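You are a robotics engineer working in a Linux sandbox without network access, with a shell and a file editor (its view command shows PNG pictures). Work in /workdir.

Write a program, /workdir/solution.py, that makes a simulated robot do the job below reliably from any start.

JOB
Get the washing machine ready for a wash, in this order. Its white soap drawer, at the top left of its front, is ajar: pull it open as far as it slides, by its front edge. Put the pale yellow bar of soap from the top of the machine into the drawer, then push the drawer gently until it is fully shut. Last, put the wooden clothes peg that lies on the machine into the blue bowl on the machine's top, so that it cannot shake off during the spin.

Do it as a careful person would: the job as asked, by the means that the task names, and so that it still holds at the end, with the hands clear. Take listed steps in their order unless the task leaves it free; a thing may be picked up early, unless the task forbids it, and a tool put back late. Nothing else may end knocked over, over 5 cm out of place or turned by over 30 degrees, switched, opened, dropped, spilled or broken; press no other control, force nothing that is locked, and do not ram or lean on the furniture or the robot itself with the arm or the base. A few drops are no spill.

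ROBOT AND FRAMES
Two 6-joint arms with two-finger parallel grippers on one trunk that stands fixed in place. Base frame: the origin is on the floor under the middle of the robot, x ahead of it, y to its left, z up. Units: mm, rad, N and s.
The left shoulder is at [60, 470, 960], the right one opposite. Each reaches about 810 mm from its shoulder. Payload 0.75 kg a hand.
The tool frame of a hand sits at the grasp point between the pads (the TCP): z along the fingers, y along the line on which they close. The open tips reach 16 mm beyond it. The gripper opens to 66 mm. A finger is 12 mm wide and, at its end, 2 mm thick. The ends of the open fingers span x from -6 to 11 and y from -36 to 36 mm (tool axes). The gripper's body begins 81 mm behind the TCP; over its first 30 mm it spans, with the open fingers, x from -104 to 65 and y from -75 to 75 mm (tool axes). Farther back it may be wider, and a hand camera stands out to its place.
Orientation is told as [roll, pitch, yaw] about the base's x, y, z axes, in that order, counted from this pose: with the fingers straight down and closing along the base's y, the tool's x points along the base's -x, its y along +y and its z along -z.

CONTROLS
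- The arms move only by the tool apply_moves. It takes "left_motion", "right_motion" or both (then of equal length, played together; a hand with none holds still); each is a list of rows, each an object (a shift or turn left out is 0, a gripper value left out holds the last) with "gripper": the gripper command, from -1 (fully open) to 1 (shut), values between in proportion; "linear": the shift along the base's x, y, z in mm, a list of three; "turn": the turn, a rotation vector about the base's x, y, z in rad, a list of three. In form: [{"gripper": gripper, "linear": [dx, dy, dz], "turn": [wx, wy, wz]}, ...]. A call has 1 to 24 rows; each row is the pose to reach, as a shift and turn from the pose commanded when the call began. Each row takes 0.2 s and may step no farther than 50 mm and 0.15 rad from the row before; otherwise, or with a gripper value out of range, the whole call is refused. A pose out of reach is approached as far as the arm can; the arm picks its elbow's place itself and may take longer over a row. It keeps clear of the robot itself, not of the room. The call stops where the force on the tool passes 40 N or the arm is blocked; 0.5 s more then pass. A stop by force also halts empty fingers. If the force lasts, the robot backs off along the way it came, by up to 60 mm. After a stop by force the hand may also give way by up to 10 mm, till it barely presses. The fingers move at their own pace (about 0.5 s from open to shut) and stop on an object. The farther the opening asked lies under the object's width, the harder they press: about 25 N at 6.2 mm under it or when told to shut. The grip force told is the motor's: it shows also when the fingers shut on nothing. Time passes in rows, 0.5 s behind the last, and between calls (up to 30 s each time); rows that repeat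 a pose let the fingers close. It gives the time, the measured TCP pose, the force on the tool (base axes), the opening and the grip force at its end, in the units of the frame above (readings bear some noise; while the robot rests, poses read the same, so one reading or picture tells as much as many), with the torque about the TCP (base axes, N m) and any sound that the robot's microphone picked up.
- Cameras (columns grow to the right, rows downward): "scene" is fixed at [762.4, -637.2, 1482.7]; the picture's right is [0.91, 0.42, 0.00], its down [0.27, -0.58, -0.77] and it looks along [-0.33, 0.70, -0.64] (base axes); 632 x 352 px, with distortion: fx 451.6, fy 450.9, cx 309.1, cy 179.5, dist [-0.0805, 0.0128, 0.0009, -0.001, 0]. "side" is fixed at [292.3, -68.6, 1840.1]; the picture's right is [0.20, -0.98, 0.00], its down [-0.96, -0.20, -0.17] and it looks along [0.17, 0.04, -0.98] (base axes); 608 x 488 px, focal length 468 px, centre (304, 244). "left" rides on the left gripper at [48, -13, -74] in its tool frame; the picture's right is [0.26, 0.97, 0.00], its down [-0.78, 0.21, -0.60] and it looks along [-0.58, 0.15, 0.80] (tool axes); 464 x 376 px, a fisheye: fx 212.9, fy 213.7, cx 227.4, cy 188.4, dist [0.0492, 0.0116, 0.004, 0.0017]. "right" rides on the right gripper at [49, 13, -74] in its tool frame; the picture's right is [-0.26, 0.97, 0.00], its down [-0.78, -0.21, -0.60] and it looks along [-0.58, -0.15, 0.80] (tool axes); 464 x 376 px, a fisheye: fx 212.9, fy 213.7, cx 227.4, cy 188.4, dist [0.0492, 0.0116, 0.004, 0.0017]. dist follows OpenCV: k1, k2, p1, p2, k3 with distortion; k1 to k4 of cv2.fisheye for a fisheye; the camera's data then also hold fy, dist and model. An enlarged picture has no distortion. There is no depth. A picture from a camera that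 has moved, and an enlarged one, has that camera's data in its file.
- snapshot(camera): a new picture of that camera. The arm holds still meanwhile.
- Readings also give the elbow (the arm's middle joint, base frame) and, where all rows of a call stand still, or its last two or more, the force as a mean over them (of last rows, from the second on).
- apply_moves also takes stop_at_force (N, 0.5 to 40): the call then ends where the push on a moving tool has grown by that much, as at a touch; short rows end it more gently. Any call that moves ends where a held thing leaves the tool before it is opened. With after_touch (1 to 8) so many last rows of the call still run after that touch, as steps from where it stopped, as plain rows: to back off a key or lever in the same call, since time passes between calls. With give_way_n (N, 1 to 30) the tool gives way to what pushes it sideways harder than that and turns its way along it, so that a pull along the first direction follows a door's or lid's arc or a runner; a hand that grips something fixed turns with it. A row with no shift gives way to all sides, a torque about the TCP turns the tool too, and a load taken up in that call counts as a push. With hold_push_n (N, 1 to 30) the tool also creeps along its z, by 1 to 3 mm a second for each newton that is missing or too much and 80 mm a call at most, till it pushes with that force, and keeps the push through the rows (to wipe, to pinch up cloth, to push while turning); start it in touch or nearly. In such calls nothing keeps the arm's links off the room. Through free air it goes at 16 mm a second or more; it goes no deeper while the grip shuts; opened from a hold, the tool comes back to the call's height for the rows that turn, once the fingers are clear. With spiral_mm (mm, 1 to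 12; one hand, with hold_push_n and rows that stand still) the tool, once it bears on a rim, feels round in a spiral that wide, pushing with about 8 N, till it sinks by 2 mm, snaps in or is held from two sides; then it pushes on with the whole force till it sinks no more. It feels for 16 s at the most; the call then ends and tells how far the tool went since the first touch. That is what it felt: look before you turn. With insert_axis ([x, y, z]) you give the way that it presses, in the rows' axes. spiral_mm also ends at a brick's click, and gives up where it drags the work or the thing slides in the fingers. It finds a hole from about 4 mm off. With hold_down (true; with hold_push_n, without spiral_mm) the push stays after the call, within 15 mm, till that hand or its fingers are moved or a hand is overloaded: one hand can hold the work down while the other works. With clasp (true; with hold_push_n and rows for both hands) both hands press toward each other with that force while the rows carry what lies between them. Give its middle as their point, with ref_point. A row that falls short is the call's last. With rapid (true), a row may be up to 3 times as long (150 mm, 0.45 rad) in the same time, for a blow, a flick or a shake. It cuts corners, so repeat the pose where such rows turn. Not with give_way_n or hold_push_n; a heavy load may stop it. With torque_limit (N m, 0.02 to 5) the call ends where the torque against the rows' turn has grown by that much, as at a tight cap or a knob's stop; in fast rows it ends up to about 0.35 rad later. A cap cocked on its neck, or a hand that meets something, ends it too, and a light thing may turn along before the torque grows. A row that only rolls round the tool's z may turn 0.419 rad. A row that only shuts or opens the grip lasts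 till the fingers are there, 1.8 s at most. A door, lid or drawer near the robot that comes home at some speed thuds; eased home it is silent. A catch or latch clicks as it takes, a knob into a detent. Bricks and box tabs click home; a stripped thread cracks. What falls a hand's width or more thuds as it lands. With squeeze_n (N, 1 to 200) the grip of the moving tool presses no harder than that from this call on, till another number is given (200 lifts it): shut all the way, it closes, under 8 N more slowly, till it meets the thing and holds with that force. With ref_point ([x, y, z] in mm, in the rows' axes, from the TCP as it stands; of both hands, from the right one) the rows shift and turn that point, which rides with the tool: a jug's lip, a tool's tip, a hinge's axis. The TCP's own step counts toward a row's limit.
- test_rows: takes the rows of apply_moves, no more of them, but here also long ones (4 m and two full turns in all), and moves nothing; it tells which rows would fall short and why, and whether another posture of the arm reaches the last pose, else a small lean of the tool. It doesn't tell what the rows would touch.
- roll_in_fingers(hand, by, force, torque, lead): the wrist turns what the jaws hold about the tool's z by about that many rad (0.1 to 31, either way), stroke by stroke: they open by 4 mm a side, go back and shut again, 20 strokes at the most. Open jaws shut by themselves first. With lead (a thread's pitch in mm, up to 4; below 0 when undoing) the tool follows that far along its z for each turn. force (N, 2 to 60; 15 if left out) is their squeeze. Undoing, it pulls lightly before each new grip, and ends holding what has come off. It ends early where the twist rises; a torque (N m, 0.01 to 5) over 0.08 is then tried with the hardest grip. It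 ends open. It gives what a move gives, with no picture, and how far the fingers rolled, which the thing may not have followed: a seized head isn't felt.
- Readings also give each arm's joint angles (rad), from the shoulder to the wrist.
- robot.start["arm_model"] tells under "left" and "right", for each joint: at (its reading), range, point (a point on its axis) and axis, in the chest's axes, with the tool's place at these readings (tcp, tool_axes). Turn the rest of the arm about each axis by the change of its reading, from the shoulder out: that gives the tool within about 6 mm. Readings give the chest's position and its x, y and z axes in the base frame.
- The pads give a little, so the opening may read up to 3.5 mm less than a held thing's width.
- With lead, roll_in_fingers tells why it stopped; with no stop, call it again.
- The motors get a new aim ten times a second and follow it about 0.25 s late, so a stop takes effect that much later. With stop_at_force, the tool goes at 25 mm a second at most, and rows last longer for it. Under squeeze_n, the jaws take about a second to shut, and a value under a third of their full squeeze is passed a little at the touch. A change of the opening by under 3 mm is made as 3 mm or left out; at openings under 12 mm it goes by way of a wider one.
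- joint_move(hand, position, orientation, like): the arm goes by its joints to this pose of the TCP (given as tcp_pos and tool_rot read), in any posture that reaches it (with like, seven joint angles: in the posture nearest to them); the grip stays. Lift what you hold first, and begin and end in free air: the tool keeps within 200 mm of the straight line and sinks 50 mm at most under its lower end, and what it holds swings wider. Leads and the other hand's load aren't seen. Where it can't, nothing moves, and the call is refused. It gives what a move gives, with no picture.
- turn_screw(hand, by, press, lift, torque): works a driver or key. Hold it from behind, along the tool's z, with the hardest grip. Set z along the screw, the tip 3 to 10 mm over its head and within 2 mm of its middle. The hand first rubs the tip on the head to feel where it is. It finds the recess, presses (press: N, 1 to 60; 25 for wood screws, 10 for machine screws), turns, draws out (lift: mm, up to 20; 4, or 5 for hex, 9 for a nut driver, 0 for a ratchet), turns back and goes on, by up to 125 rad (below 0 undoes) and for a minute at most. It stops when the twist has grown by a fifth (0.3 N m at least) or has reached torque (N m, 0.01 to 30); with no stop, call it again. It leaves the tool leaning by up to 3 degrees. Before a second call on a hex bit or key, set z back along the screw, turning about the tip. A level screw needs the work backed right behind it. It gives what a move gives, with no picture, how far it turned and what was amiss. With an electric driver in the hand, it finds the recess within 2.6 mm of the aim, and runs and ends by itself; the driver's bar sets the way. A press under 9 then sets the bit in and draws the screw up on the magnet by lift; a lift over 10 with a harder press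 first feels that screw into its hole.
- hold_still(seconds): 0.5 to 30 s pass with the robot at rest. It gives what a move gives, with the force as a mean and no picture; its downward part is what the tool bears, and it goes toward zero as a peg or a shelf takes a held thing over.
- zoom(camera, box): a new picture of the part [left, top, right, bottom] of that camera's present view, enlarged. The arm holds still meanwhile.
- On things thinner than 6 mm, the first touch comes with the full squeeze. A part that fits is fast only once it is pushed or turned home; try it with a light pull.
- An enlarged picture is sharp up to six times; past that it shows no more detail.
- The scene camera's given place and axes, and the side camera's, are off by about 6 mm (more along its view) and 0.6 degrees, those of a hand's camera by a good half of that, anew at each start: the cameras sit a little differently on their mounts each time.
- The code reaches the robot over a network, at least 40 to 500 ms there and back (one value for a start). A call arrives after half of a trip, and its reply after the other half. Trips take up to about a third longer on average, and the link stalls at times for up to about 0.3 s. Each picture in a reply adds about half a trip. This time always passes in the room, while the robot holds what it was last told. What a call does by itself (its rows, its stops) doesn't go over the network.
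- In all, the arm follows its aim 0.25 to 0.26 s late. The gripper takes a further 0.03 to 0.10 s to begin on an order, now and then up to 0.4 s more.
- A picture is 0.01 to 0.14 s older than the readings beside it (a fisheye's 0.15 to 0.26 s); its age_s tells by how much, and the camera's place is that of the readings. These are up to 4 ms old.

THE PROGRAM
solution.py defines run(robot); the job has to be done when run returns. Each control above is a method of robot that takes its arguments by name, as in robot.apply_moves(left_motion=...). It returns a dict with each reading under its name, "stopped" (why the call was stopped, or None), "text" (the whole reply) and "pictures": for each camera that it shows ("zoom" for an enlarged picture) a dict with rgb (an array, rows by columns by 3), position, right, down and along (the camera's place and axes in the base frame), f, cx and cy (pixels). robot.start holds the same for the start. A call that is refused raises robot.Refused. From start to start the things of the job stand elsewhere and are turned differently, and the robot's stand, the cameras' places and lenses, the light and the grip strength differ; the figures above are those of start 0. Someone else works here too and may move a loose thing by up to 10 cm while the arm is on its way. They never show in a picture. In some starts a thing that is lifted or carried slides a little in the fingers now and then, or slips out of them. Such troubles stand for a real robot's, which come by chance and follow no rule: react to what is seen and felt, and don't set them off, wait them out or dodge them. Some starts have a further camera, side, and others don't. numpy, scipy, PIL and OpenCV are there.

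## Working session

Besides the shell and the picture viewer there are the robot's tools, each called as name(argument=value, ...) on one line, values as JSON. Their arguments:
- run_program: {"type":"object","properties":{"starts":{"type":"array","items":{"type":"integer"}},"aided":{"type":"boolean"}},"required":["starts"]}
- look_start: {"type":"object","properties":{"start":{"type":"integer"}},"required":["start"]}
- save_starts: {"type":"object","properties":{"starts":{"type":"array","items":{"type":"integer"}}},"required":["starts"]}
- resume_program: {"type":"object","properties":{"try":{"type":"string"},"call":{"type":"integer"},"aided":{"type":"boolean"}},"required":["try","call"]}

Start 0 reads:
t: 0.0
left_tcp_pos: [272.6, 99.7, 1089.6]
left_tool_rot: [0.011, 0.004, 0.0]
left_force: [-0.5, 0.7, -1.0]
left_torque: [0.02, 0.05, 0.0]
left_opening: 66.0
left_grasp_force: 0.1
left_joint angles: [1.051, 0.258, 0.0, 1.129, 0.0, 1.765, 1.049]
left_elbow: [127.1, 353.9, 1234.9]
right_tcp_pos: [278.2, -82.0, 1114.3]
right_tool_rot: [-0.012, 0.007, 0.001]
right_force: [-1.0, 0.3, 0.6]
right_torque: [-0.05, 0.0, -0.01]
right_opening: 66.0
right_grasp_force: 0.1
right_joint angles: [1.058, 0.368, 0.0, 0.88, 0.0, 1.908, 1.056]
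right_elbow: [139.8, -328.0, 1218.9]
chest position: [0.1, -0.2, 959.9]
chest axes: [[1.0, 0.0, 0.0], [0.0, 1.0, 0.0], [0.0, 0.0, 1.0]]
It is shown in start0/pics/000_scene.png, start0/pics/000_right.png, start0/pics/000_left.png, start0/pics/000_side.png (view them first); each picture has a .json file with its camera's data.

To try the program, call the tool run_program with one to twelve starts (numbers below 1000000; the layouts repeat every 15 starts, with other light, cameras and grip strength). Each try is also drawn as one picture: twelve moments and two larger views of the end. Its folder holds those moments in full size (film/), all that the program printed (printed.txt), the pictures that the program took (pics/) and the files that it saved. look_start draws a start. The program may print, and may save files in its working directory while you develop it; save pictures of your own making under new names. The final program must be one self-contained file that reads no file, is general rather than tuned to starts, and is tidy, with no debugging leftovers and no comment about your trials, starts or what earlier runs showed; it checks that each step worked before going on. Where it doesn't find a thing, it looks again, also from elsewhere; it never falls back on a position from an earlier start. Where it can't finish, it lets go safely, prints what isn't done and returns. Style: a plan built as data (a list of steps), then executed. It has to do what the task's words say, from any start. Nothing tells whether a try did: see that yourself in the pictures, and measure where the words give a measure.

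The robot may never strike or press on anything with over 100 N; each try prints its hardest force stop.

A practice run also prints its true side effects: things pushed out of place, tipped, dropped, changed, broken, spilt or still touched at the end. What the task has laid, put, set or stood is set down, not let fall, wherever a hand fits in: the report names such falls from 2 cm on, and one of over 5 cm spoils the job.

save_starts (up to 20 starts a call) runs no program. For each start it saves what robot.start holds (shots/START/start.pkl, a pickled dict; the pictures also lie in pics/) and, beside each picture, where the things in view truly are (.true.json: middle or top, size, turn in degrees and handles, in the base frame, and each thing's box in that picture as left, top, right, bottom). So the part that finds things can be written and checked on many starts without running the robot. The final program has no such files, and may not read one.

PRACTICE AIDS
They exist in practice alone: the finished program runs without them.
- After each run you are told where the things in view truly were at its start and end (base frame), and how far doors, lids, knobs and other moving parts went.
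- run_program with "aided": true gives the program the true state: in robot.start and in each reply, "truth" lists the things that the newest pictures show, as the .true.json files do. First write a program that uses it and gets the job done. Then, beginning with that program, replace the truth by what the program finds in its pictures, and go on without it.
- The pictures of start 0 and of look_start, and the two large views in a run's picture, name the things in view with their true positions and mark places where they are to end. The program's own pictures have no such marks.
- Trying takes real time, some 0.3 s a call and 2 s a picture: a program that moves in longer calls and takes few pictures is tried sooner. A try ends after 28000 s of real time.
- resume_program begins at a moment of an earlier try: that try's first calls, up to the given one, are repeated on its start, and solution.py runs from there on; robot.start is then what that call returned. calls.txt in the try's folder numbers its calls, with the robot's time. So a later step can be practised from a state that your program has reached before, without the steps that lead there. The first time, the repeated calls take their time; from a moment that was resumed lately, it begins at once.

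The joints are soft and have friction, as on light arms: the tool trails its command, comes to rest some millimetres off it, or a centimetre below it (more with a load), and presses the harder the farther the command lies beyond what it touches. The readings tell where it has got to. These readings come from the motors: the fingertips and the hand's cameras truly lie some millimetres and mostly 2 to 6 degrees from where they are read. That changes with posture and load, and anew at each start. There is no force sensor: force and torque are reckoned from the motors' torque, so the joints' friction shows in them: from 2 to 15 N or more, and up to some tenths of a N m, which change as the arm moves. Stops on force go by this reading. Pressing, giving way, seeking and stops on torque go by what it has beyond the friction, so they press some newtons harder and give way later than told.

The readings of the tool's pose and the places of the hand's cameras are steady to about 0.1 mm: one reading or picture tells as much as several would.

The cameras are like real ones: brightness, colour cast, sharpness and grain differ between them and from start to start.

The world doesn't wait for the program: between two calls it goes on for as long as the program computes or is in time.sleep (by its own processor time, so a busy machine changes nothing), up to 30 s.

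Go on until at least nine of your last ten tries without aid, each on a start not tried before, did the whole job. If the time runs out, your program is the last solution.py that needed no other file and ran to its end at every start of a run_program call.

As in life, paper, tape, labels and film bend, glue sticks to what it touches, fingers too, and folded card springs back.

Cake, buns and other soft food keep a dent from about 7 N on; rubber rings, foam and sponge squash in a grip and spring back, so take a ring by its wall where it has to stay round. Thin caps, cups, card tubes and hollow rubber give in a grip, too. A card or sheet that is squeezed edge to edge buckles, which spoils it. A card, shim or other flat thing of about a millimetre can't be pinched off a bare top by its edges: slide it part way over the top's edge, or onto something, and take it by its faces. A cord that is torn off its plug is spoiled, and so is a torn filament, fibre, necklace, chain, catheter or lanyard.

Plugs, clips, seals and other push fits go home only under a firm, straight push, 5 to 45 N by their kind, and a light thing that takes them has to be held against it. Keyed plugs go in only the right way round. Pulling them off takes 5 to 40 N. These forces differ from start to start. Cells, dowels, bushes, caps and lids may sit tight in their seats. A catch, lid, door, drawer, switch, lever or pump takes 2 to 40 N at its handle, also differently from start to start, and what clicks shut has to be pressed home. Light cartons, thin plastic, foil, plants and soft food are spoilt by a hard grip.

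```bash
cd /workdir; ls -laR . | head -60; cat start0/pics/*.json; nproc; free -g; python3 -c "import cv2, scipy, numpy; print(cv2.__version__, scipy.__version__, numpy.__version__)"; python3 --version; pip list 2>/dev/null
```

```text
.:
total 16
drwxr-xr-x  4 agent agent 4096 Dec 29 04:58 .
drwxr-xr-x 22 root  root  4096 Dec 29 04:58 ..
drwxr-xr-x  2 agent agent 4096 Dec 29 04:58 pics
drwxr-xr-x  3 agent agent 4096 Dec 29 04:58 start0

./pics:
total 8
drwxr-xr-x 2 agent agent 4096 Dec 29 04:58 .
drwxr-xr-x 4 agent agent 4096 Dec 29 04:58 ..

./start0:
total 12
drwxr-xr-x 3 agent agent 4096 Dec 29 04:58 .
drwxr-xr-x 4 agent agent 4096 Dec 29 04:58 ..
drwxr-xr-x 2 agent agent 4096 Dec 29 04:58 pics

./start0/pics:
total 1224
drwxr-xr-x 2 agent agent   4096 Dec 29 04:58 .
drwxr-xr-x 3 agent agent   4096 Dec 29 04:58 ..
-rw-r--r-- 1 agent agent    269 Jan  1  1970 000_left.json
-rw-r--r-- 1 agent agent 252789 Jan  1  1970 000_left.png
-rw-r--r-- 1 agent agent    271 Jan  1  1970 000_right.json
-rw-r--r-- 1 agent agent 253844 Jan  1  1970 000_right.png
-rw-r--r-- 1 agent agent    274 Jan  1  1970 000_scene.json
-rw-r--r-- 1 agent agent 293697 Jan  1  1970 000_scene.png
-rw-r--r-- 1 agent agent    196 Jan  1  1970 000_side.json
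-rw-r--r-- 1 agent agent 423633 Jan  1  1970 000_side.png
{"position": [225.0, 86.3, 1164.1], "right": [-0.2548, 0.9669, 0.0099], "down": [0.7788, 0.1991, 0.5949], "along": [0.5732, 0.1593, -0.8038], "f": 212.9, "cx": 227.4, "cy": 188.4, "fy": 213.7, "dist": [0.0492, 0.0116, 0.004, 0.0017], "model": "fisheye", "age_s": 0.246}{"position": [230.6, -68.4, 1188.8], "right": [0.2552, 0.9668, -0.0137], "down": [0.7799, -0.1975, 0.594], "along": [0.5715, -0.1623, -0.8044], "f": 212.9, "cx": 227.4, "cy": 188.4, "fy": 213.7, "dist": [0.0492, 0.0116, 0.004, 0.0017], "model": "fisheye", "age_s": 0.241}{"position": [762.4, -637.2, 1482.7], "right": [0.9056, 0.4241, 0.0], "down": [0.2703, -0.5771, -0.7706], "along": [-0.3269, 0.6979, -0.6373], "f": 451.6, "cx": 309.1, "cy": 179.5, "fy": 450.9, "dist": [-0.0805, 0.0128, 0.0009, -0.001, 0], "model": "radial", "age_s": 0.042}{"position": [292.3, -68.6, 1840.1], "right": [0.2028, -0.9792, 0.0], "down": [-0.9644, -0.1998, -0.1734], "along": [0.1698, 0.0352, -0.9848], "f": 468.4, "cx": 304.0, "cy": 244.0, "age_s": 0.033}2
               total        used        free      shared  buff/cache   available
Mem:               3           0           3           0           0           3
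Swap:              0           0           0
4.12.0 1.16.1 2.3.5
Python 3.13.15
```

View /workdir/start0/pics/000_scene.png

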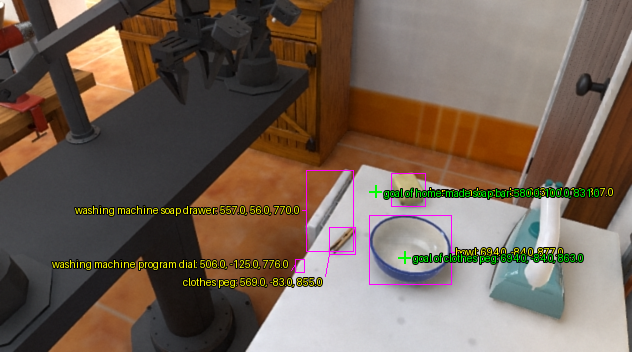

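View /workdir/start0/pics/000_side.png

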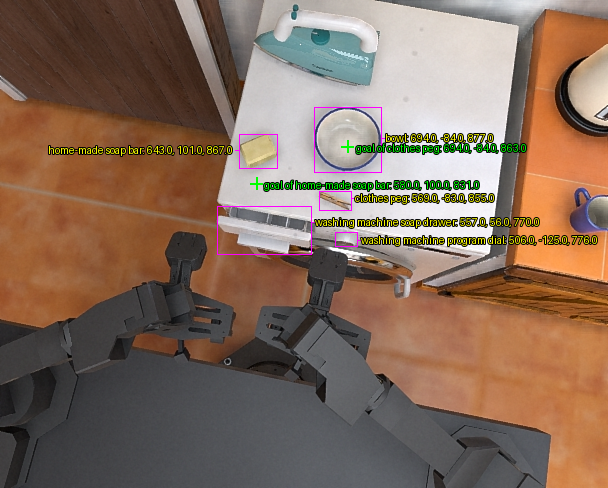

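View /workdir/start0/pics/000_left.png

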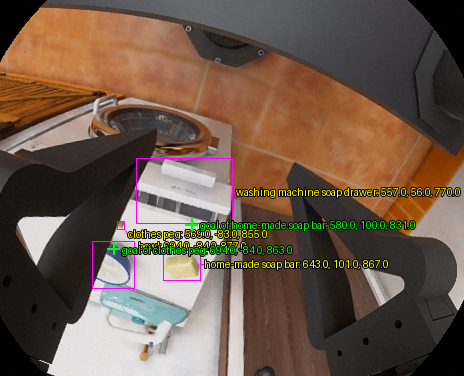

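View /workdir/start0/pics/000_right.png

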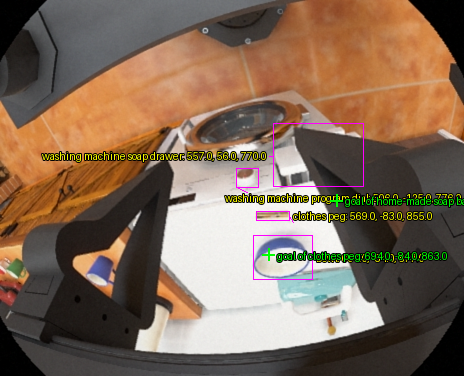

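save_starts(starts=[0,1,2,3,4,5,6,7,8,9,10,11,12,13,14,15,16,17,18,19])

```text
shots/0: start.pkl, pics/000_scene.true.json, pics/000_right.true.json, pics/000_left.true.json, pics/000_side.true.json
shots/1: start.pkl, pics/000_scene.true.json, pics/000_right.true.json, pics/000_left.true.json, pics/000_side.true.json
shots/2: start.pkl, pics/000_scene.true.json, pics/000_right.true.json, pics/000_left.true.json, pics/000_side.true.json
shots/3: start.pkl, pics/000_scene.true.json, pics/000_right.true.json, pics/000_left.true.json, pics/000_side.true.json
shots/4: start.pkl, pics/000_scene.true.json, pics/000_right.true.json, pics/000_left.true.json, pics/000_side.true.json
shots/5: start.pkl, pics/000_scene.true.json, pics/000_right.true.json, pics/000_left.true.json, pics/000_side.true.json
shots/6: start.pkl, pics/000_scene.true.json, pics/000_right.true.json, pics/000_left.true.json, pics/000_side.true.json
shots/7: start.pkl, pics/000_scene.true.json, pics/000_right.true.json, pics/000_left.true.json, pics/000_side.true.json
shots/8: start.pkl, pics/000_scene.true.json, pics/000_right.true.json, pics/000_left.true.json, pics/000_side.true.json
shots/9: start.pkl, pics/000_scene.true.json, pics/000_right.true.json, pics/000_left.true.json, pics/000_side.true.json
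shots/10: start.pkl, pics/000_scene.true.json, pics/000_right.true.json, pics/000_left.true.json, pics/000_side.true.json
shots/11: start.pkl, pics/000_scene.true.json, pics/000_right.true.json, pics/000_left.true.json, pics/000_side.true.json
shots/12: start.pkl, pics/000_scene.true.json, pics/000_right.true.json, pics/000_left.true.json, pics/000_side.true.json
shots/13: start.pkl, pics/000_scene.true.json, pics/000_right.true.json, pics/000_left.true.json, pics/000_side.true.json
shots/14: start.pkl, pics/000_scene.true.json, pics/000_right.true.json, pics/000_left.true.json, pics/000_side.true.json
shots/15: start.pkl, pics/000_scene.true.json, pics/000_right.true.json, pics/000_left.true.json, pics/000_side.true.json
shots/16: start.pkl, pics/000_scene.true.json, pics/000_right.true.json, pics/000_left.true.json, pics/000_side.true.json
shots/17: start.pkl, pics/000_scene.true.json, pics/000_right.true.json, pics/000_left.true.json, pics/000_side.true.json
shots/18: start.pkl, pics/000_scene.true.json, pics/000_right.true.json, pics/000_left.true.json, pics/000_side.true.json
shots/19: start.pkl, pics/000_scene.true.json, pics/000_right.true.json, pics/000_left.true.json, pics/000_side.true.json
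```

```bash
cd /workdir; ls shots/0 shots/0/pics; cat shots/0/pics/*.true.json; python3 -c "
import pickle,pprint
d=pickle.load(open('shots/0/start.pkl','rb'))
for k,v in d.items():
    if k=='pictures':
        for c,p in v.items(): print(c,{a:(b if a!='rgb' else b.shape) for a,b in p.items()})
    else: print(k, v)
"
```

```text
shots/0:
pics
start.pkl

shots/0/pics:
000_left.json
000_left.png
000_left.true.json
000_right.json
000_right.png
000_right.true.json
000_scene.json
000_scene.png
000_scene.true.json
000_side.json
000_side.png
000_side.true.json
{"time_s": 0.0, "things": [{"name": "washing machine soap drawer", "centre": [557.0, 56.0, 770.0], "handles": [[452.0, 60.0, 751.0]], "moves": "slides", "axis": [-1.0, 0.0, 0.0], "now": 40.0, "shut_open": [0.0, 200.0], "box": [136, 158, 232, 223]}, {"name": "home-made soap bar", "centre": [643.0, 101.0, 867.0], "size": [70.0, 50.0, 35.0], "yaw": -54.0, "tilt": 0, "foot_top_z": [850.0, 885.0], "box": [163, 253, 200, 280]}, {"name": "clothes peg", "centre": [569.0, -83.0, 855.0], "size": [72.0, 12.0, 10.0], "yaw": 77.0, "tilt": 0, "foot_top_z": [850.0, 860.0], "box": [117, 221, 124, 229]}, {"name": "bowl", "centre": [694.0, -84.0, 877.0], "size": [140.0, 140.0, 53.0], "yaw": -35.0, "tilt": 0, "foot_top_z": [850.0, 903.0], "box": [92, 241, 134, 288]}, {"name": "washing machine program dial", "centre": [506.0, -125.0, 776.0], "handles": [[504.0, -125.0, 776.0]], "moves": "turns", "axis": [1.0, 0.0, 0.0], "pivot": [516.0, -125.0, 776.0], "now": -0.0, "shut_open": [0.0, 315.0]}]}{"time_s": 0.0, "things": [{"name": "washing machine soap drawer", "centre": [557.0, 56.0, 770.0], "handles": [[452.0, 60.0, 751.0]], "moves": "slides", "axis": [-1.0, 0.0, 0.0], "now": 40.0, "shut_open": [0.0, 200.0], "box": [273, 123, 363, 186]},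 {"name": "home-made soap bar", "centre": [643.0, 101.0, 867.0], "size": [70.0, 50.0, 35.0], "yaw": -54.0, "tilt": 0, "foot_top_z": [850.0, 885.0]}, {"name": "clothes peg", "centre": [569.0, -83.0, 855.0], "size": [72.0, 12.0, 10.0], "yaw": 77.0, "tilt": 0, "foot_top_z": [850.0, 860.0], "box": [256, 211, 289, 220]}, {"name": "bowl", "centre": [694.0, -84.0, 877.0], "size": [140.0, 140.0, 53.0], "yaw": -35.0, "tilt": 0, "foot_top_z": [850.0, 903.0], "box": [253, 235, 312, 279]}, {"name": "washing machine program dial", "centre": [506.0, -125.0, 776.0], "handles": [[504.0, -125.0, 776.0]], "moves": "turns", "axis": [1.0, 0.0, 0.0], "pivot": [516.0, -125.0, 776.0], "now": -0.0, "shut_open": [0.0, 315.0], "box": [236, 168, 258, 187]}]}{"time_s": 0.0, "things": [{"name": "washing machine soap drawer", "centre": [557.0, 56.0, 770.0], "handles": [[452.0, 60.0, 751.0]], "moves": "slides", "axis": [-1.0, 0.0, 0.0], "now": 40.0, "shut_open": [0.0, 200.0], "box": [306, 170, 353, 251]}, {"name": "home-made soap bar", "centre": [643.0, 101.0, 867.0], "size": [70.0, 50.0, 35.0], "yaw": -54.0, "tilt": 0, "foot_top_z": [850.0, 885.0], "box": [391, 173, 425, 206]}, {"name": "clothes peg", "centre": [569.0, -83.0, 855.0], "size": [72.0, 12.0, 10.0], "yaw": 77.0, "tilt": 0, "foot_top_z": [850.0, 860.0], "box": [329, 227, 355, 254]}, {"name": "bowl", "centre": [694.0, -84.0, 877.0], "size": [140.0, 140.0, 53.0], "yaw": -35.0, "tilt": 0, "foot_top_z": [850.0, 903.0], "box": [369, 215, 451, 284]}, {"name": "washing machine program dial", "centre": [506.0, -125.0, 776.0], "handles": [[504.0, -125.0, 776.0]], "moves": "turns", "axis": [1.0, 0.0, 0.0], "pivot": [516.0, -125.0, 776.0], "now": -0.0, "shut_open": [0.0, 315.0], "box": [295, 259, 304, 272]}]}{"time_s": 0.0, "things": [{"name": "washing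 machine soap drawer", "centre": [557.0, 56.0, 770.0], "handles": [[452.0, 60.0, 751.0]], "moves": "slides", "axis": [-1.0, 0.0, 0.0], "now": 40.0, "shut_open": [0.0, 200.0], "box": [217, 206, 311, 254]}, {"name": "home-made soap bar", "centre": [643.0, 101.0, 867.0], "size": [70.0, 50.0, 35.0], "yaw": -54.0, "tilt": 0, "foot_top_z": [850.0, 885.0], "box": [239, 134, 277, 168]}, {"name": "clothes peg", "centre": [569.0, -83.0, 855.0], "size": [72.0, 12.0, 10.0], "yaw": 77.0, "tilt": 0, "foot_top_z": [850.0, 860.0], "box": [319, 191, 351, 210]}, {"name": "bowl", "centre": [694.0, -84.0, 877.0], "size": [140.0, 140.0, 53.0], "yaw": -35.0, "tilt": 0, "foot_top_z": [850.0, 903.0], "box": [314, 107, 381, 172]}, {"name": "washing machine program dial", "centre": [506.0, -125.0, 776.0], "handles": [[504.0, -125.0, 776.0]], "moves": "turns", "axis": [1.0, 0.0, 0.0], "pivot": [516.0, -125.0, 776.0], "now": -0.0, "shut_open": [0.0, 315.0], "box": [335, 232, 357, 246]}]}stopped None
text t: 0.0
left_tcp_pos: [272.6, 99.7, 1089.6]
left_tool_rot: [0.011, 0.004, 0.0]
left_force: [-0.5, 0.7, -1.0]
left_torque: [0.02, 0.05, 0.0]
left_opening: 66.0
left_grasp_force: 0.1
left_joint angles: [1.051, 0.258, 0.0, 1.129, 0.0, 1.765, 1.049]
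left_elbow: [127.1, 353.9, 1234.9]
right_tcp_pos: [278.2, -82.0, 1114.3]
right_tool_rot: [-0.012, 0.007, 0.001]
right_force: [-1.0, 0.3, 0.6]
right_torque: [-0.05, 0.0, -0.01]
right_opening: 66.0
right_grasp_force: 0.1
right_joint angles: [1.058, 0.368, 0.0, 0.88, 0.0, 1.908, 1.056]
right_elbow: [139.8, -328.0, 1218.9]
chest position: [0.1, -0.2, 959.9]
chest axes: [[1.0, 0.0, 0.0], [0.0, 1.0, 0.0], [0.0, 0.0, 1.0]]
t 0.0
left_tcp_pos [272.6, 99.7, 1089.6]
left_tool_rot [0.011, 0.004, 0.0]
left_force [-0.5, 0.7, -1.0]
left_torque [0.02, 0.05, 0.0]
left_opening 66.0
left_grasp_force 0.1
left_joint angles [1.051, 0.258, 0.0, 1.129, 0.0, 1.765, 1.049]
left_elbow [127.1, 353.9, 1234.9]
right_tcp_pos [278.2, -82.0, 1114.3]
right_tool_rot [-0.012, 0.007, 0.001]
right_force [-1.0, 0.3, 0.6]
right_torque [-0.05, 0.0, -0.01]
right_opening 66.0
right_grasp_force 0.1
right_joint angles [1.058, 0.368, 0.0, 0.88, 0.0, 1.908, 1.056]
right_elbow [139.8, -328.0, 1218.9]
chest position [0.1, -0.2, 959.9]
chest axes [[1.0, 0.0, 0.0], [0.0, 1.0, 0.0], [0.0, 0.0, 1.0]]
scene {'position': array([ 762.4, -637.2, 1482.7]), 'right': array([0.9056, 0.4241, 0.    ]), 'down': array([ 0.2703, -0.5771, -0.7706]), 'along': array([-0.3269,  0.6979, -0.6373]), 'f': 451.6, 'cx': 309.1, 'cy': 179.5, 'fy': 450.9, 'dist': array([-0.0805,  0.0128,  0.0009, -0.001 ,  0.    ]), 'model': 'radial', 'age_s': 0.042, 'rgb': (352, 632, 3)}
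right {'position': array([ 230.6,  -68.4, 1188.8]), 'right': array([ 0.2552,  0.9668, -0.0137]), 'down': array([ 0.7799, -0.1975,  0.594 ]), 'along': array([ 0.5715, -0.1623, -0.8044]), 'f': 212.9, 'cx': 227.4, 'cy': 188.4, 'fy': 213.7, 'dist': array([0.0492, 0.0116, 0.004 , 0.0017]), 'model': 'fisheye', 'age_s': 0.241, 'rgb': (376, 464, 3)}
left {'position': array([ 225. ,   86.3, 1164.1]), 'right': array([-0.2548,  0.9669,  0.0099]), 'down': array([0.7788, 0.1991, 0.5949]), 'along': array([ 0.5732,  0.1593, -0.8038]), 'f': 212.9, 'cx': 227.4, 'cy': 188.4, 'fy': 213.7, 'dist': array([0.0492, 0.0116, 0.004 , 0.0017]), 'model': 'fisheye', 'age_s': 0.246, 'rgb': (376, 464, 3)}
side {'position': array([ 292.3,  -68.6, 1840.1]), 'right': array([ 0.2028, -0.9792,  0.    ]), 'down': array([-0.9644, -0.1998, -0.1734]), 'along': array([ 0.1698,  0.0352, -0.9848]), 'f': 468.4, 'cx': 304.0, 'cy': 244.0, 'age_s': 0.033, 'rgb': (488, 608, 3)}
arm_model {'left': {'at': [1.04999, 0.25796, 0.0, 1.1294, -0.00052, 1.76505, 1.04929], 'range': [[-3.05433, 3.05433], [-1.81514, 1.22173], [0.0, 0.0], [0.03491, 3.10669], [-3.05433, 3.05433], [-1.8326, 2.19911], [-3.05433, 3.05433]], 'point': [[60.0, 470.0, -48.0], [60.0, 470.0, 0.0], [60.0, 470.0, 0.0], [126.7, 353.7, 274.9], [224.6, 183.1, 311.3], [273.5, 97.8, 329.6], [273.0, 98.8, 224.8]], 'axis': [[0.0, 0.0, -1.0], [0.8674, 0.4976, 0.0], [0.0, 0.0, 0.0], [0.8674, 0.4976, 0.0], [-0.4893, 0.8528, -0.1823], [0.8673, 0.4977, 0.0005], [0.005, -0.0097, 0.9999]], 'slides': [False, False, False, False, False, False, False], 'tcp': [272.6, 99.7, 129.8], 'tool_axes': [[-1.0, -0.0002, 0.0042], [-0.0002, 1.0, 0.0097], [-0.0042, 0.0097, -0.9999]]}, 'right': {'at': [1.05802, 0.36774, 0.0, 0.87912, 0.0007, 1.90817, 1.05523], 'range': [[-3.05433, 3.05433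], [-1.81514, 1.22173], [0.0, 0.0], [0.03491, 3.10669], [-3.05433, 3.05433], [-1.8326, 2.19911], [-3.05433, 3.05433]], 'point': [[60.0, -470.0, -48.1], [60.0, -470.0, 0.0], [60.0, -470.0, 0.0], [140.2, -327.6, 258.5], [233.2, -162.4, 322.2], [279.7, -79.8, 354.0], [278.9, -81.0, 249.3]], 'axis': [[0.0, 0.0, 1.0], [-0.8714, 0.4905, 0.0], [0.0, 0.0, 0.0], [-0.8714, 0.4905, 0.0], [0.465, 0.8261, 0.3183], [-0.8715, 0.4904, 0.0006], [-0.0071, -0.0114, -0.9999]], 'slides': [False, False, False, False, False, False, False], 'tcp': [278.3, -82.0, 154.3], 'tool_axes': [[-1.0, -0.0022, 0.0064], [-0.0022, 0.9999, -0.0114], [-0.0063, -0.0114, -0.9999]]}}
```

```bash
cd /workdir; cat > summ.py <<'E'
import pickle,json,glob,sys
for s in map(int,sys.argv[1:]):
    d=pickle.load(open(f'shots/{s}/start.pkl','rb'))
    th={}
    for f in glob.glob(f'shots/{s}/pics/*.true.json'):
        for t in json.load(open(f))['things']: th[t['name']]=t
    print('==',s,list(d['pictures']), d['left_tcp_pos'], d['right_tcp_pos'], d['chest position'], d['pictures']['scene']['position'],d['pictures']['scene']['rgb'].shape, d['pictures']['left']['rgb'].shape)
    for n,t in th.items():
        print('   ',n,{k:v for k,v in t.items() if k not in('name','box','moves','tilt','pivot')})
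E
python3 summ.py $(seq 0 19)
```

```text
== 0 ['scene', 'right', 'left', 'side'] [272.6, 99.7, 1089.6] [278.2, -82.0, 1114.3] [0.1, -0.2, 959.9] [ 762.4 -637.2 1482.7] (352, 632, 3) (376, 464, 3)
    washing machine soap drawer {'centre': [557.0, 56.0, 770.0], 'handles': [[452.0, 60.0, 751.0]], 'axis': [-1.0, 0.0, 0.0], 'now': 40.0, 'shut_open': [0.0, 200.0]}
    home-made soap bar {'centre': [643.0, 101.0, 867.0], 'size': [70.0, 50.0, 35.0], 'yaw': -54.0, 'foot_top_z': [850.0, 885.0]}
    clothes peg {'centre': [569.0, -83.0, 855.0], 'size': [72.0, 12.0, 10.0], 'yaw': 77.0, 'foot_top_z': [850.0, 860.0]}
    bowl {'centre': [694.0, -84.0, 877.0], 'size': [140.0, 140.0, 53.0], 'yaw': -35.0, 'foot_top_z': [850.0, 903.0]}
    washing machine program dial {'centre': [506.0, -125.0, 776.0], 'handles': [[504.0, -125.0, 776.0]], 'axis': [1.0, 0.0, 0.0], 'now': -0.0, 'shut_open': [0.0, 315.0]}
== 1 ['scene', 'right', 'left', 'side'] [303.6, 183.2, 1089.7] [273.3, -97.9, 1089.1] [-0.1, -0.0, 960.0] [ 929.1 -176.4 1615.2] (352, 632, 3) (376, 464, 3)
    washing machine soap drawer {'centre': [461.0, 44.0, 770.0], 'handles': [[383.0, -27.0, 751.0]], 'axis': [-0.71, -0.71, 0.0], 'now': 40.0, 'shut_open': [0.0, 200.0]}
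    home-made soap bar {'centre': [580.0, 98.0, 867.0], 'size': [70.0, 50.0, 35.0], 'yaw': -37.0, 'foot_top_z': [850.0, 885.0]}
    clothes peg {'centre': [586.0, 176.0, 855.0], 'size': [72.0, 12.0, 10.0], 'yaw': 124.0, 'foot_top_z': [850.0, 860.0]}
    bowl {'centre': [649.0, -17.0, 877.0], 'size': [140.0, 140.0, 53.0], 'yaw': 53.0, 'foot_top_z': [850.0, 903.0]}
    washing machine program dial {'centre': [552.0, -120.0, 776.0], 'handles': [[551.0, -121.0, 776.0]], 'axis': [0.71, 0.71, 0.0], 'now': -0.0, 'shut_open': [0.0, 315.0]}
== 2 ['scene', 'right', 'left', 'side'] [309.8, 735.9, 1075.5] [277.4, -84.4, 1088.6] [-0.0, -0.1, 959.6] [-180.9  760.5 1762.3] (352, 632, 3) (376, 464, 3)
    washing machine soap drawer {'centre': [507.0, 106.0, 770.0], 'handles': [[402.0, 110.0, 751.0]], 'axis': [-1.0, 0.0, 0.0], 'now': 40.0, 'shut_open': [0.0, 200.0]}
    home-made soap bar {'centre': [597.0, 79.0, 867.0], 'size': [70.0, 50.0, 35.0], 'yaw': 131.0, 'foot_top_z': [850.0, 885.0]}
    clothes peg {'centre': [597.0, -86.0, 855.0], 'size': [72.0, 12.0, 10.0], 'yaw': 28.0, 'foot_top_z': [850.0, 860.0]}
    bowl {'centre': [578.0, -241.0, 877.0], 'size': [140.0, 140.0, 53.0], 'yaw': -16.0, 'foot_top_z': [850.0, 903.0]}
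    washing machine program dial {'centre': [456.0, -75.0, 776.0], 'handles': [[454.0, -75.0, 776.0]], 'axis': [1.0, 0.0, 0.0], 'now': -0.0, 'shut_open': [0.0, 315.0]}
== 3 ['scene', 'right', 'left', 'side'] [262.5, 123.8, 1089.5] [262.5, -123.4, 1089.7] [-0.0, 0.1, 960.0] [ 662.4  495.3 1538.6] (352, 632, 3) (376, 464, 3)
    washing machine soap drawer {'centre': [507.0, 56.0, 770.0], 'handles': [[402.0, 60.0, 751.0]], 'axis': [-1.0, 0.0, 0.0], 'now': 40.0, 'shut_open': [0.0, 200.0]}
    home-made soap bar {'centre': [579.0, 87.0, 867.0], 'size': [70.0, 50.0, 35.0], 'yaw': 23.0, 'foot_top_z': [850.0, 885.0]}
    clothes peg {'centre': [508.0, -80.0, 855.0], 'size': [72.0, 12.0, 10.0], 'yaw': -6.0, 'foot_top_z': [850.0, 860.0]}
    bowl {'centre': [617.0, -312.0, 877.0], 'size': [140.0, 140.0, 53.0], 'yaw': -174.0, 'foot_top_z': [850.0, 903.0]}
    washing machine program dial {'centre': [456.0, -125.0, 776.0], 'handles': [[454.0, -125.0, 776.0]], 'axis': [1.0, 0.0, 0.0], 'now': -0.0, 'shut_open': [0.0, 315.0]}
== 4 ['scene', 'right', 'left', 'side'] [317.7, 272.7, 1090.8] [282.8, -64.5, 1088.8] [0.1, 0.1, 960.1] [ 797.3  330.2 1679.3] (352, 632, 3) (376, 464, 3)
    washing machine soap drawer {'centre': [507.0, 156.0, 770.0], 'handles': [[402.0, 160.0, 751.0]], 'axis': [-1.0, 0.0, 0.0], 'now': 40.0, 'shut_open': [0.0, 200.0]}
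    home-made soap bar {'centre': [645.0, 119.0, 867.0], 'size': [70.0, 50.0, 35.0], 'yaw': -41.0, 'foot_top_z': [850.0, 885.0]}
    clothes peg {'centre': [521.0, 85.0, 855.0], 'size': [72.0, 12.0, 10.0], 'yaw': 140.0, 'foot_top_z': [850.0, 860.0]}
    bowl {'centre': [587.0, -114.0, 877.0], 'size': [140.0, 140.0, 53.0], 'yaw': -146.0, 'foot_top_z': [850.0, 903.0]}
    washing machine program dial {'centre': [456.0, -25.0, 776.0], 'handles': [[454.0, -25.0, 776.0]], 'axis': [1.0, 0.0, 0.0], 'now': -0.0, 'shut_open': [0.0, 315.0]}
    washing machine power button {'centre': [464.0, -180.0, 760.0], 'handles': [[462.0, -180.0, 760.0]], 'axis': [1.0, 0.0, 0.0], 'now': -0.0, 'shut_open': [0.0, 2.0]}
    washing machine start button {'centre': [464.0, -285.0, 760.0], 'handles': [[462.0, -285.0, 760.0]], 'axis': [1.0, 0.0, 0.0], 'now': -0.0, 'shut_open': [0.0, 2.0]}
== 5 ['scene', 'right', 'left', 'side'] [270.9, 104.0, 1089.7] [270.9, -104.7, 1110.7] [-0.0, 0.0, 960.1] [ 663.8  358.  1619.9] (352, 632, 3) (376, 464, 3)
    washing machine soap drawer {'centre': [507.0, 56.0, 770.0], 'handles': [[402.0, 60.0, 751.0]], 'axis': [-1.0, 0.0, 0.0], 'now': 40.0, 'shut_open': [0.0, 200.0]}
    home-made soap bar {'centre': [629.0, -51.0, 867.0], 'size': [70.0, 50.0, 35.0], 'yaw': 7.0, 'foot_top_z': [850.0, 885.0]}
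    clothes peg {'centre': [521.0, -71.0, 855.0], 'size': [72.0, 12.0, 10.0], 'yaw': -178.0, 'foot_top_z': [850.0, 860.0]}
    bowl {'centre': [558.0, -264.0, 877.0], 'size': [140.0, 140.0, 53.0], 'yaw': 63.0, 'foot_top_z': [850.0, 903.0]}
    washing machine program dial {'centre': [456.0, -125.0, 776.0], 'handles': [[454.0, -125.0, 776.0]], 'axis': [1.0, 0.0, 0.0], 'now': -0.0, 'shut_open': [0.0, 315.0]}
== 6 ['scene', 'right', 'left', 'side'] [309.0, 173.3, 1089.7] [285.2, -52.3, 1088.6] [0.1, -0.2, 960.1] [-397.8  547.2 1735.2] (352, 632, 3) (376, 464, 3)
    washing machine soap drawer {'centre': [507.0, 106.0, 770.0], 'handles': [[402.0, 110.0, 751.0]], 'axis': [-1.0, 0.0, 0.0], 'now': 40.0, 'shut_open': [0.0, 200.0]}
    home-made soap bar {'centre': [501.0, 123.0, 867.0], 'size': [70.0, 50.0, 35.0], 'yaw': -146.0, 'foot_top_z': [850.0, 885.0]}
    clothes peg {'centre': [538.0, 38.0, 855.0], 'size': [72.0, 12.0, 10.0], 'yaw': 19.0, 'foot_top_z': [850.0, 860.0]}
    bowl {'centre': [591.0, -140.0, 877.0], 'size': [140.0, 140.0, 53.0], 'yaw': 125.0, 'foot_top_z': [850.0, 903.0]}
    washing machine program dial {'centre': [456.0, -75.0, 776.0], 'handles': [[454.0, -75.0, 776.0]], 'axis': [1.0, 0.0, 0.0], 'now': -0.0, 'shut_open': [0.0, 315.0]}
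    washing machine power button {'centre': [464.0, -230.0, 760.0], 'handles': [[462.0, -230.0, 760.0]], 'axis': [1.0, 0.0, 0.0], 'now': -0.0, 'shut_open': [0.0, 2.0]}
== 7 ['scene', 'right', 'left', 'side'] [265.5, 117.1, 1130.4] [266.3, -114.6, 1131.8] [0.0, -0.0, 960.0] [ 794.2  486.8 1990.5] (352, 632, 3) (376, 464, 3)
    washing machine soap drawer {'centre': [507.0, 56.0, 770.0], 'handles': [[402.0, 60.0, 751.0]], 'axis': [-1.0, 0.0, 0.0], 'now': 40.0, 'shut_open': [0.0, 200.0]}
    home-made soap bar {'centre': [684.0, 93.0, 867.0], 'size': [70.0, 50.0, 35.0], 'yaw': -44.0, 'foot_top_z': [850.0, 885.0]}
    clothes peg {'centre': [509.0, -70.0, 855.0], 'size': [72.0, 12.0, 10.0], 'yaw': -140.0, 'foot_top_z': [850.0, 860.0]}
    bowl {'centre': [626.0, -281.0, 877.0], 'size': [140.0, 140.0, 53.0], 'yaw': 118.0, 'foot_top_z': [850.0, 903.0]}
    washing machine program dial {'centre': [456.0, -125.0, 776.0], 'handles': [[454.0, -125.0, 776.0]], 'axis': [1.0, 0.0, 0.0], 'now': -0.0, 'shut_open': [0.0, 315.0]}
== 8 ['scene', 'right', 'left', 'side'] [311.6, 168.5, 1089.9] [272.8, -99.9, 1089.3] [-0.2, 0.0, 960.1] [ 801.9 -829.5 1886.8] (352, 632, 3) (376, 464, 3)
    washing machine soap drawer {'centre': [507.0, 56.0, 770.0], 'handles': [[402.0, 60.0, 751.0]], 'axis': [-1.0, 0.0, 0.0], 'now': 40.0, 'shut_open': [0.0, 200.0]}
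    home-made soap bar {'centre': [498.0, 20.0, 867.0], 'size': [70.0, 50.0, 35.0], 'yaw': -148.0, 'foot_top_z': [850.0, 885.0]}
    clothes peg {'centre': [518.0, -147.0, 855.0], 'size': [72.0, 12.0, 10.0], 'yaw': 179.0, 'foot_top_z': [850.0, 860.0]}
    bowl {'centre': [715.0, -141.0, 877.0], 'size': [140.0, 140.0, 53.0], 'yaw': 43.0, 'foot_top_z': [850.0, 903.0]}
    washing machine program dial {'centre': [456.0, -125.0, 776.0], 'handles': [[454.0, -125.0, 776.0]], 'axis': [1.0, 0.0, 0.0], 'now': -0.0, 'shut_open': [0.0, 315.0]}
    washing machine power button {'centre': [464.0, -280.0, 760.0], 'handles': [[462.0, -280.0, 760.0]], 'axis': [1.0, 0.0, 0.0], 'now': -0.0, 'shut_open': [0.0, 2.0]}
== 9 ['scene', 'right', 'left', 'side'] [287.5, 40.2, 1088.7] [288.1, -206.4, 1119.4] [-0.0, -0.0, 959.9] [ 815.7  451.5 1954.8] (352, 632, 3) (376, 464, 3)
    washing machine soap drawer {'centre': [507.0, 6.0, 770.0], 'handles': [[402.0, 10.0, 751.0]], 'axis': [-1.0, 0.0, 0.0], 'now': 40.0, 'shut_open': [0.0, 200.0]}
    home-made soap bar {'centre': [535.0, -112.0, 867.0], 'size': [70.0, 50.0, 35.0], 'yaw': -6.0, 'foot_top_z': [850.0, 885.0]}
    clothes peg {'centre': [611.0, -220.0, 855.0], 'size': [72.0, 12.0, 10.0], 'yaw': -130.0, 'foot_top_z': [850.0, 860.0]}
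    bowl {'centre': [594.0, -392.0, 877.0], 'size': [140.0, 140.0, 53.0], 'yaw': -174.0, 'foot_top_z': [850.0, 903.0]}
    washing machine program dial {'centre': [456.0, -175.0, 776.0], 'handles': [[454.0, -175.0, 776.0]], 'axis': [1.0, 0.0, 0.0], 'now': -0.0, 'shut_open': [0.0, 315.0]}
    washing machine power button {'centre': [464.0, -330.0, 760.0], 'handles': [[462.0, -330.0, 760.0]], 'axis': [1.0, 0.0, 0.0], 'now': -0.0, 'shut_open': [0.0, 2.0]}
== 10 ['scene', 'right', 'left', 'side'] [278.1, 82.8, 1089.2] [265.4, -117.6, 1089.3] [-0.0, 0.0, 960.1] [ 728.9  483.3 1494.3] (352, 632, 3) (376, 464, 3)
    washing machine soap drawer {'centre': [507.0, 56.0, 770.0], 'handles': [[402.0, 60.0, 751.0]], 'axis': [-1.0, 0.0, 0.0], 'now': 40.0, 'shut_open': [0.0, 200.0]}
    home-made soap bar {'centre': [591.0, -102.0, 867.0], 'size': [70.0, 50.0, 35.0], 'yaw': 23.0, 'foot_top_z': [850.0, 885.0]}
    clothes peg {'centre': [477.0, -119.0, 855.0], 'size': [72.0, 12.0, 10.0], 'yaw': 96.0, 'foot_top_z': [850.0, 860.0]}
    bowl {'centre': [586.0, -340.0, 877.0], 'size': [140.0, 140.0, 53.0], 'yaw': -158.0, 'foot_top_z': [850.0, 903.0]}
    washing machine program dial {'centre': [456.0, -125.0, 776.0], 'handles': [[454.0, -125.0, 776.0]], 'axis': [1.0, 0.0, 0.0], 'now': -0.0, 'shut_open': [0.0, 315.0]}
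== 11 ['scene', 'right', 'left', 'side'] [273.1, 98.4, 1089.0] [311.8, -167.2, 1089.5] [0.1, -0.1, 960.0] [ 761.7  434.2 1601.7] (352, 632, 3) (376, 464, 3)
    washing machine soap drawer {'centre': [557.0, 56.0, 770.0], 'handles': [[452.0, 60.0, 751.0]], 'axis': [-1.0, 0.0, 0.0], 'now': 40.0, 'shut_open': [0.0, 200.0]}
    home-made soap bar {'centre': [592.0, -58.0, 867.0], 'size': [70.0, 50.0, 35.0], 'yaw': -54.0, 'foot_top_z': [850.0, 885.0]}
    clothes peg {'centre': [632.0, -167.0, 855.0], 'size': [72.0, 12.0, 10.0], 'yaw': -176.0, 'foot_top_z': [850.0, 860.0]}
    bowl {'centre': [685.0, -366.0, 877.0], 'size': [140.0, 140.0, 53.0], 'yaw': -109.0, 'foot_top_z': [850.0, 903.0]}
    washing machine program dial {'centre': [506.0, -125.0, 776.0], 'handles': [[504.0, -125.0, 776.0]], 'axis': [1.0, 0.0, 0.0], 'now': -0.0, 'shut_open': [0.0, 315.0]}
== 12 ['scene', 'right', 'left', 'side'] [267.3, 114.3, 1089.9] [261.4, -126.4, 1090.0] [-0.1, -0.2, 960.0] [ 102.7 -619.5 1559.9] (352, 632, 3) (376, 464, 3)
    washing machine soap drawer {'centre': [461.0, 44.0, 770.0], 'handles': [[383.0, -27.0, 751.0]], 'axis': [-0.71, -0.71, 0.0], 'now': 40.0, 'shut_open': [0.0, 200.0]}
    home-made soap bar {'centre': [618.0, 173.0, 867.0], 'size': [70.0, 50.0, 35.0], 'yaw': 5.0, 'foot_top_z': [850.0, 885.0]}
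    clothes peg {'centre': [522.0, -11.0, 855.0], 'size': [72.0, 12.0, 10.0], 'yaw': -6.0, 'foot_top_z': [850.0, 860.0]}
    bowl {'centre': [692.0, -72.0, 877.0], 'size': [140.0, 140.0, 53.0], 'yaw': -77.0, 'foot_top_z': [850.0, 903.0]}
    washing machine program dial {'centre': [552.0, -120.0, 776.0], 'handles': [[551.0, -121.0, 776.0]], 'axis': [0.71, 0.71, 0.0], 'now': -0.0, 'shut_open': [0.0, 315.0]}
== 13 ['scene', 'right', 'left', 'side'] [311.5, 169.5, 1090.0] [278.2, -83.9, 1112.5] [0.0, -0.1, 959.9] [ 695.   471.  1674.4] (352, 632, 3) (376, 464, 3)
    washing machine soap drawer {'centre': [507.0, 106.0, 770.0], 'handles': [[402.0, 110.0, 751.0]], 'axis': [-1.0, 0.0, 0.0], 'now': 40.0, 'shut_open': [0.0, 200.0]}
    home-made soap bar {'centre': [540.0, -18.0, 867.0], 'size': [70.0, 50.0, 35.0], 'yaw': 51.0, 'foot_top_z': [850.0, 885.0]}
    clothes peg {'centre': [558.0, -162.0, 855.0], 'size': [72.0, 12.0, 10.0], 'yaw': 57.0, 'foot_top_z': [850.0, 860.0]}
    bowl {'centre': [723.0, -240.0, 877.0], 'size': [140.0, 140.0, 53.0], 'yaw': -176.0, 'foot_top_z': [850.0, 903.0]}
    washing machine program dial {'centre': [456.0, -75.0, 776.0], 'handles': [[454.0, -75.0, 776.0]], 'axis': [1.0, 0.0, 0.0], 'now': -0.0, 'shut_open': [0.0, 315.0]}
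    washing machine power button {'centre': [464.0, -230.0, 760.0], 'handles': [[462.0, -230.0, 760.0]], 'axis': [1.0, 0.0, 0.0], 'now': -0.0, 'shut_open': [0.0, 2.0]}
== 14 ['scene', 'right', 'left', 'side'] [298.7, 190.2, 1089.6] [282.1, -65.5, 1089.0] [0.1, -0.0, 960.0] [ 204.9 -675.8 1463.4] (352, 632, 3) (376, 464, 3)
    washing machine soap drawer {'centre': [461.0, 115.0, 770.0], 'handles': [[383.0, 44.0, 751.0]], 'axis': [-0.71, -0.71, 0.0], 'now': 40.0, 'shut_open': [0.0, 200.0]}
    home-made soap bar {'centre': [544.0, 276.0, 867.0], 'size': [70.0, 50.0, 35.0], 'yaw': -143.0, 'foot_top_z': [850.0, 885.0]}
    clothes peg {'centre': [518.0, 132.0, 855.0], 'size': [72.0, 12.0, 10.0], 'yaw': -150.0, 'foot_top_z': [850.0, 860.0]}
    bowl {'centre': [670.0, 62.0, 877.0], 'size': [140.0, 140.0, 53.0], 'yaw': -146.0, 'foot_top_z': [850.0, 903.0]}
    washing machine program dial {'centre': [552.0, -49.0, 776.0], 'handles': [[551.0, -50.0, 776.0]], 'axis': [0.71, 0.71, 0.0], 'now': -0.0, 'shut_open': [0.0, 315.0]}
== 15 ['scene', 'right', 'left', 'side'] [305.5, 180.1, 1090.3] [266.5, -113.2, 1089.6] [-0.2, 0.0, 959.9] [ 779.1 -625.7 1476.4] (352, 632, 3) (376, 464, 3)
    washing machine soap drawer {'centre': [557.0, 56.0, 770.0], 'handles': [[452.0, 60.0, 751.0]], 'axis': [-1.0, 0.0, 0.0], 'now': 40.0, 'shut_open': [0.0, 200.0]}
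    home-made soap bar {'centre': [643.0, 101.0, 867.0], 'size': [70.0, 50.0, 35.0], 'yaw': -54.0, 'foot_top_z': [850.0, 885.0]}
    clothes peg {'centre': [569.0, -83.0, 855.0], 'size': [72.0, 12.0, 10.0], 'yaw': 77.0, 'foot_top_z': [850.0, 860.0]}
    bowl {'centre': [694.0, -84.0, 877.0], 'size': [140.0, 140.0, 53.0], 'yaw': -35.0, 'foot_top_z': [850.0, 903.0]}
    washing machine program dial {'centre': [506.0, -125.0, 776.0], 'handles': [[504.0, -125.0, 776.0]], 'axis': [1.0, 0.0, 0.0], 'now': -0.0, 'shut_open': [0.0, 315.0]}
    washing machine power button {'centre': [514.0, -280.0, 760.0], 'handles': [[512.0, -280.0, 760.0]], 'axis': [1.0, 0.0, 0.0], 'now': -0.0, 'shut_open': [0.0, 2.0]}
== 16 ['scene', 'right', 'left', 'side'] [266.2, 116.1, 1089.6] [262.4, -123.1, 1089.6] [0.0, -0.0, 960.1] [  71.7 -844.7 1811.7] (352, 632, 3) (376, 464, 3)
    washing machine soap drawer {'centre': [461.0, 44.0, 770.0], 'handles': [[383.0, -27.0, 751.0]], 'axis': [-0.71, -0.71, 0.0], 'now': 40.0, 'shut_open': [0.0, 200.0]}
    home-made soap bar {'centre': [580.0, 98.0, 867.0], 'size': [70.0, 50.0, 35.0], 'yaw': -37.0, 'foot_top_z': [850.0, 885.0]}
    clothes peg {'centre': [586.0, 176.0, 855.0], 'size': [72.0, 12.0, 10.0], 'yaw': 124.0, 'foot_top_z': [850.0, 860.0]}
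    bowl {'centre': [649.0, -17.0, 877.0], 'size': [140.0, 140.0, 53.0], 'yaw': 53.0, 'foot_top_z': [850.0, 903.0]}
    washing machine program dial {'centre': [552.0, -120.0, 776.0], 'handles': [[551.0, -121.0, 776.0]], 'axis': [0.71, 0.71, 0.0], 'now': -0.0, 'shut_open': [0.0, 315.0]}
== 17 ['scene', 'right', 'left', 'side'] [262.1, 125.2, 1089.4] [275.3, -92.4, 1124.7] [-0.0, -0.0, 960.1] [  884.1 -1225.3  1998. ] (352, 632, 3) (376, 464, 3)
    washing machine soap drawer {'centre': [507.0, 106.0, 770.0], 'handles': [[402.0, 110.0, 751.0]], 'axis': [-1.0, 0.0, 0.0], 'now': 40.0, 'shut_open': [0.0, 200.0]}
    home-made soap bar {'centre': [597.0, 79.0, 867.0], 'size': [70.0, 50.0, 35.0], 'yaw': 131.0, 'foot_top_z': [850.0, 885.0]}
    clothes peg {'centre': [597.0, -86.0, 855.0], 'size': [72.0, 12.0, 10.0], 'yaw': 28.0, 'foot_top_z': [850.0, 860.0]}
    bowl {'centre': [578.0, -241.0, 877.0], 'size': [140.0, 140.0, 53.0], 'yaw': -16.0, 'foot_top_z': [850.0, 903.0]}
    washing machine program dial {'centre': [456.0, -75.0, 776.0], 'handles': [[454.0, -75.0, 776.0]], 'axis': [1.0, 0.0, 0.0], 'now': -0.0, 'shut_open': [0.0, 315.0]}
    washing machine power button {'centre': [464.0, -230.0, 760.0], 'handles': [[462.0, -230.0, 760.0]], 'axis': [1.0, 0.0, 0.0], 'now': -0.0, 'shut_open': [0.0, 2.0]}
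== 18 ['scene', 'right', 'left', 'side'] [273.3, 98.7, 1089.2] [271.5, -102.2, 1122.7] [-0.1, 0.0, 959.8] [ 668.8  386.  1636. ] (352, 632, 3) (376, 464, 3)
    washing machine soap drawer {'centre': [507.0, 56.0, 770.0], 'handles': [[402.0, 60.0, 751.0]], 'axis': [-1.0, 0.0, 0.0], 'now': 40.0, 'shut_open': [0.0, 200.0]}
    home-made soap bar {'centre': [579.0, 87.0, 867.0], 'size': [70.0, 50.0, 35.0], 'yaw': 23.0, 'foot_top_z': [850.0, 885.0]}
    clothes peg {'centre': [508.0, -80.0, 855.0], 'size': [72.0, 12.0, 10.0], 'yaw': -6.0, 'foot_top_z': [850.0, 860.0]}
    bowl {'centre': [617.0, -312.0, 877.0], 'size': [140.0, 140.0, 53.0], 'yaw': -174.0, 'foot_top_z': [850.0, 903.0]}
    washing machine program dial {'centre': [456.0, -125.0, 776.0], 'handles': [[454.0, -125.0, 776.0]], 'axis': [1.0, 0.0, 0.0], 'now': -0.0, 'shut_open': [0.0, 315.0]}
    washing machine power button {'centre': [464.0, -280.0, 760.0], 'handles': [[462.0, -280.0, 760.0]], 'axis': [1.0, 0.0, 0.0], 'now': -0.0, 'shut_open': [0.0, 2.0]}
== 19 ['scene', 'right', 'left', 'side'] [368.9, 283.6, 1090.5] [279.8, -77.1, 1089.0] [0.2, 0.0, 959.9] [-232.   442.8 1499.3] (352, 632, 3) (376, 464, 3)
    washing machine soap drawer {'centre': [507.0, 156.0, 770.0], 'handles': [[402.0, 160.0, 751.0]], 'axis': [-1.0, 0.0, 0.0], 'now': 40.0, 'shut_open': [0.0, 200.0]}
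    home-made soap bar {'centre': [645.0, 119.0, 867.0], 'size': [70.0, 50.0, 35.0], 'yaw': -41.0, 'foot_top_z': [850.0, 885.0]}
    clothes peg {'centre': [521.0, 85.0, 855.0], 'size': [72.0, 12.0, 10.0], 'yaw': 140.0, 'foot_top_z': [850.0, 860.0]}
    bowl {'centre': [587.0, -114.0, 877.0], 'size': [140.0, 140.0, 53.0], 'yaw': -146.0, 'foot_top_z': [850.0, 903.0]}
    washing machine program dial {'centre': [456.0, -25.0, 776.0], 'handles': [[454.0, -25.0, 776.0]], 'axis': [1.0, 0.0, 0.0], 'now': -0.0, 'shut_open': [0.0, 315.0]}
    washing machine power button {'centre': [464.0, -180.0, 760.0], 'handles': [[462.0, -180.0, 760.0]], 'axis': [1.0, 0.0, 0.0], 'now': -0.0, 'shut_open': [0.0, 2.0]}
    washing machine start button {'centre': [464.0, -285.0, 760.0], 'handles': [[462.0, -285.0, 760.0]], 'axis': [1.0, 0.0, 0.0], 'now': -0.0, 'shut_open': [0.0, 2.0]}
```

```bash
cd /workdir; mkdir -p view; cat > mont.py <<'E'
import cv2,numpy as np,sys
def montage(files,cols,w,h,out,labels=None):
    ims=[]
    for i,f in enumerate(files):
        im=cv2.imread(f) if isinstance(f,str) else f
        if im is None: im=np.zeros((h,w,3),np.uint8)
        s=min(w/im.shape[1],h/im.shape[0])
        im=cv2.resize(im,None,fx=s,fy=s,interpolation=cv2.INTER_AREA if s<1 else cv2.INTER_CUBIC)
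        c=np.zeros((h,w,3),np.uint8); c[:im.shape[0],:im.shape[1]]=im[:h,:w]
        if labels: cv2.putText(c,str(labels[i]),(4,16),0,0.55,(0,255,0),2)
        ims.append(c)
    while len(ims)%cols: ims.append(np.zeros((h,w,3),np.uint8))
    cv2.imwrite(out,np.vstack([np.hstack(ims[i:i+cols]) for i in range(0,len(ims),cols)]))
E
python3 -c "
from mont import *
r=range(15)
montage([f'shots/{s}/pics/000_scene.png' for s in r],3,632,352,'view/scene.png',list(r))
montage([f'shots/{s}/pics/000_side.png' for s in r],4,480,385,'view/side.png',list(r))
montage([f'shots/{s}/pics/000_left.png' for s in r],4,464,376,'view/left.png',list(r))
"
```

```text
(no output)
```

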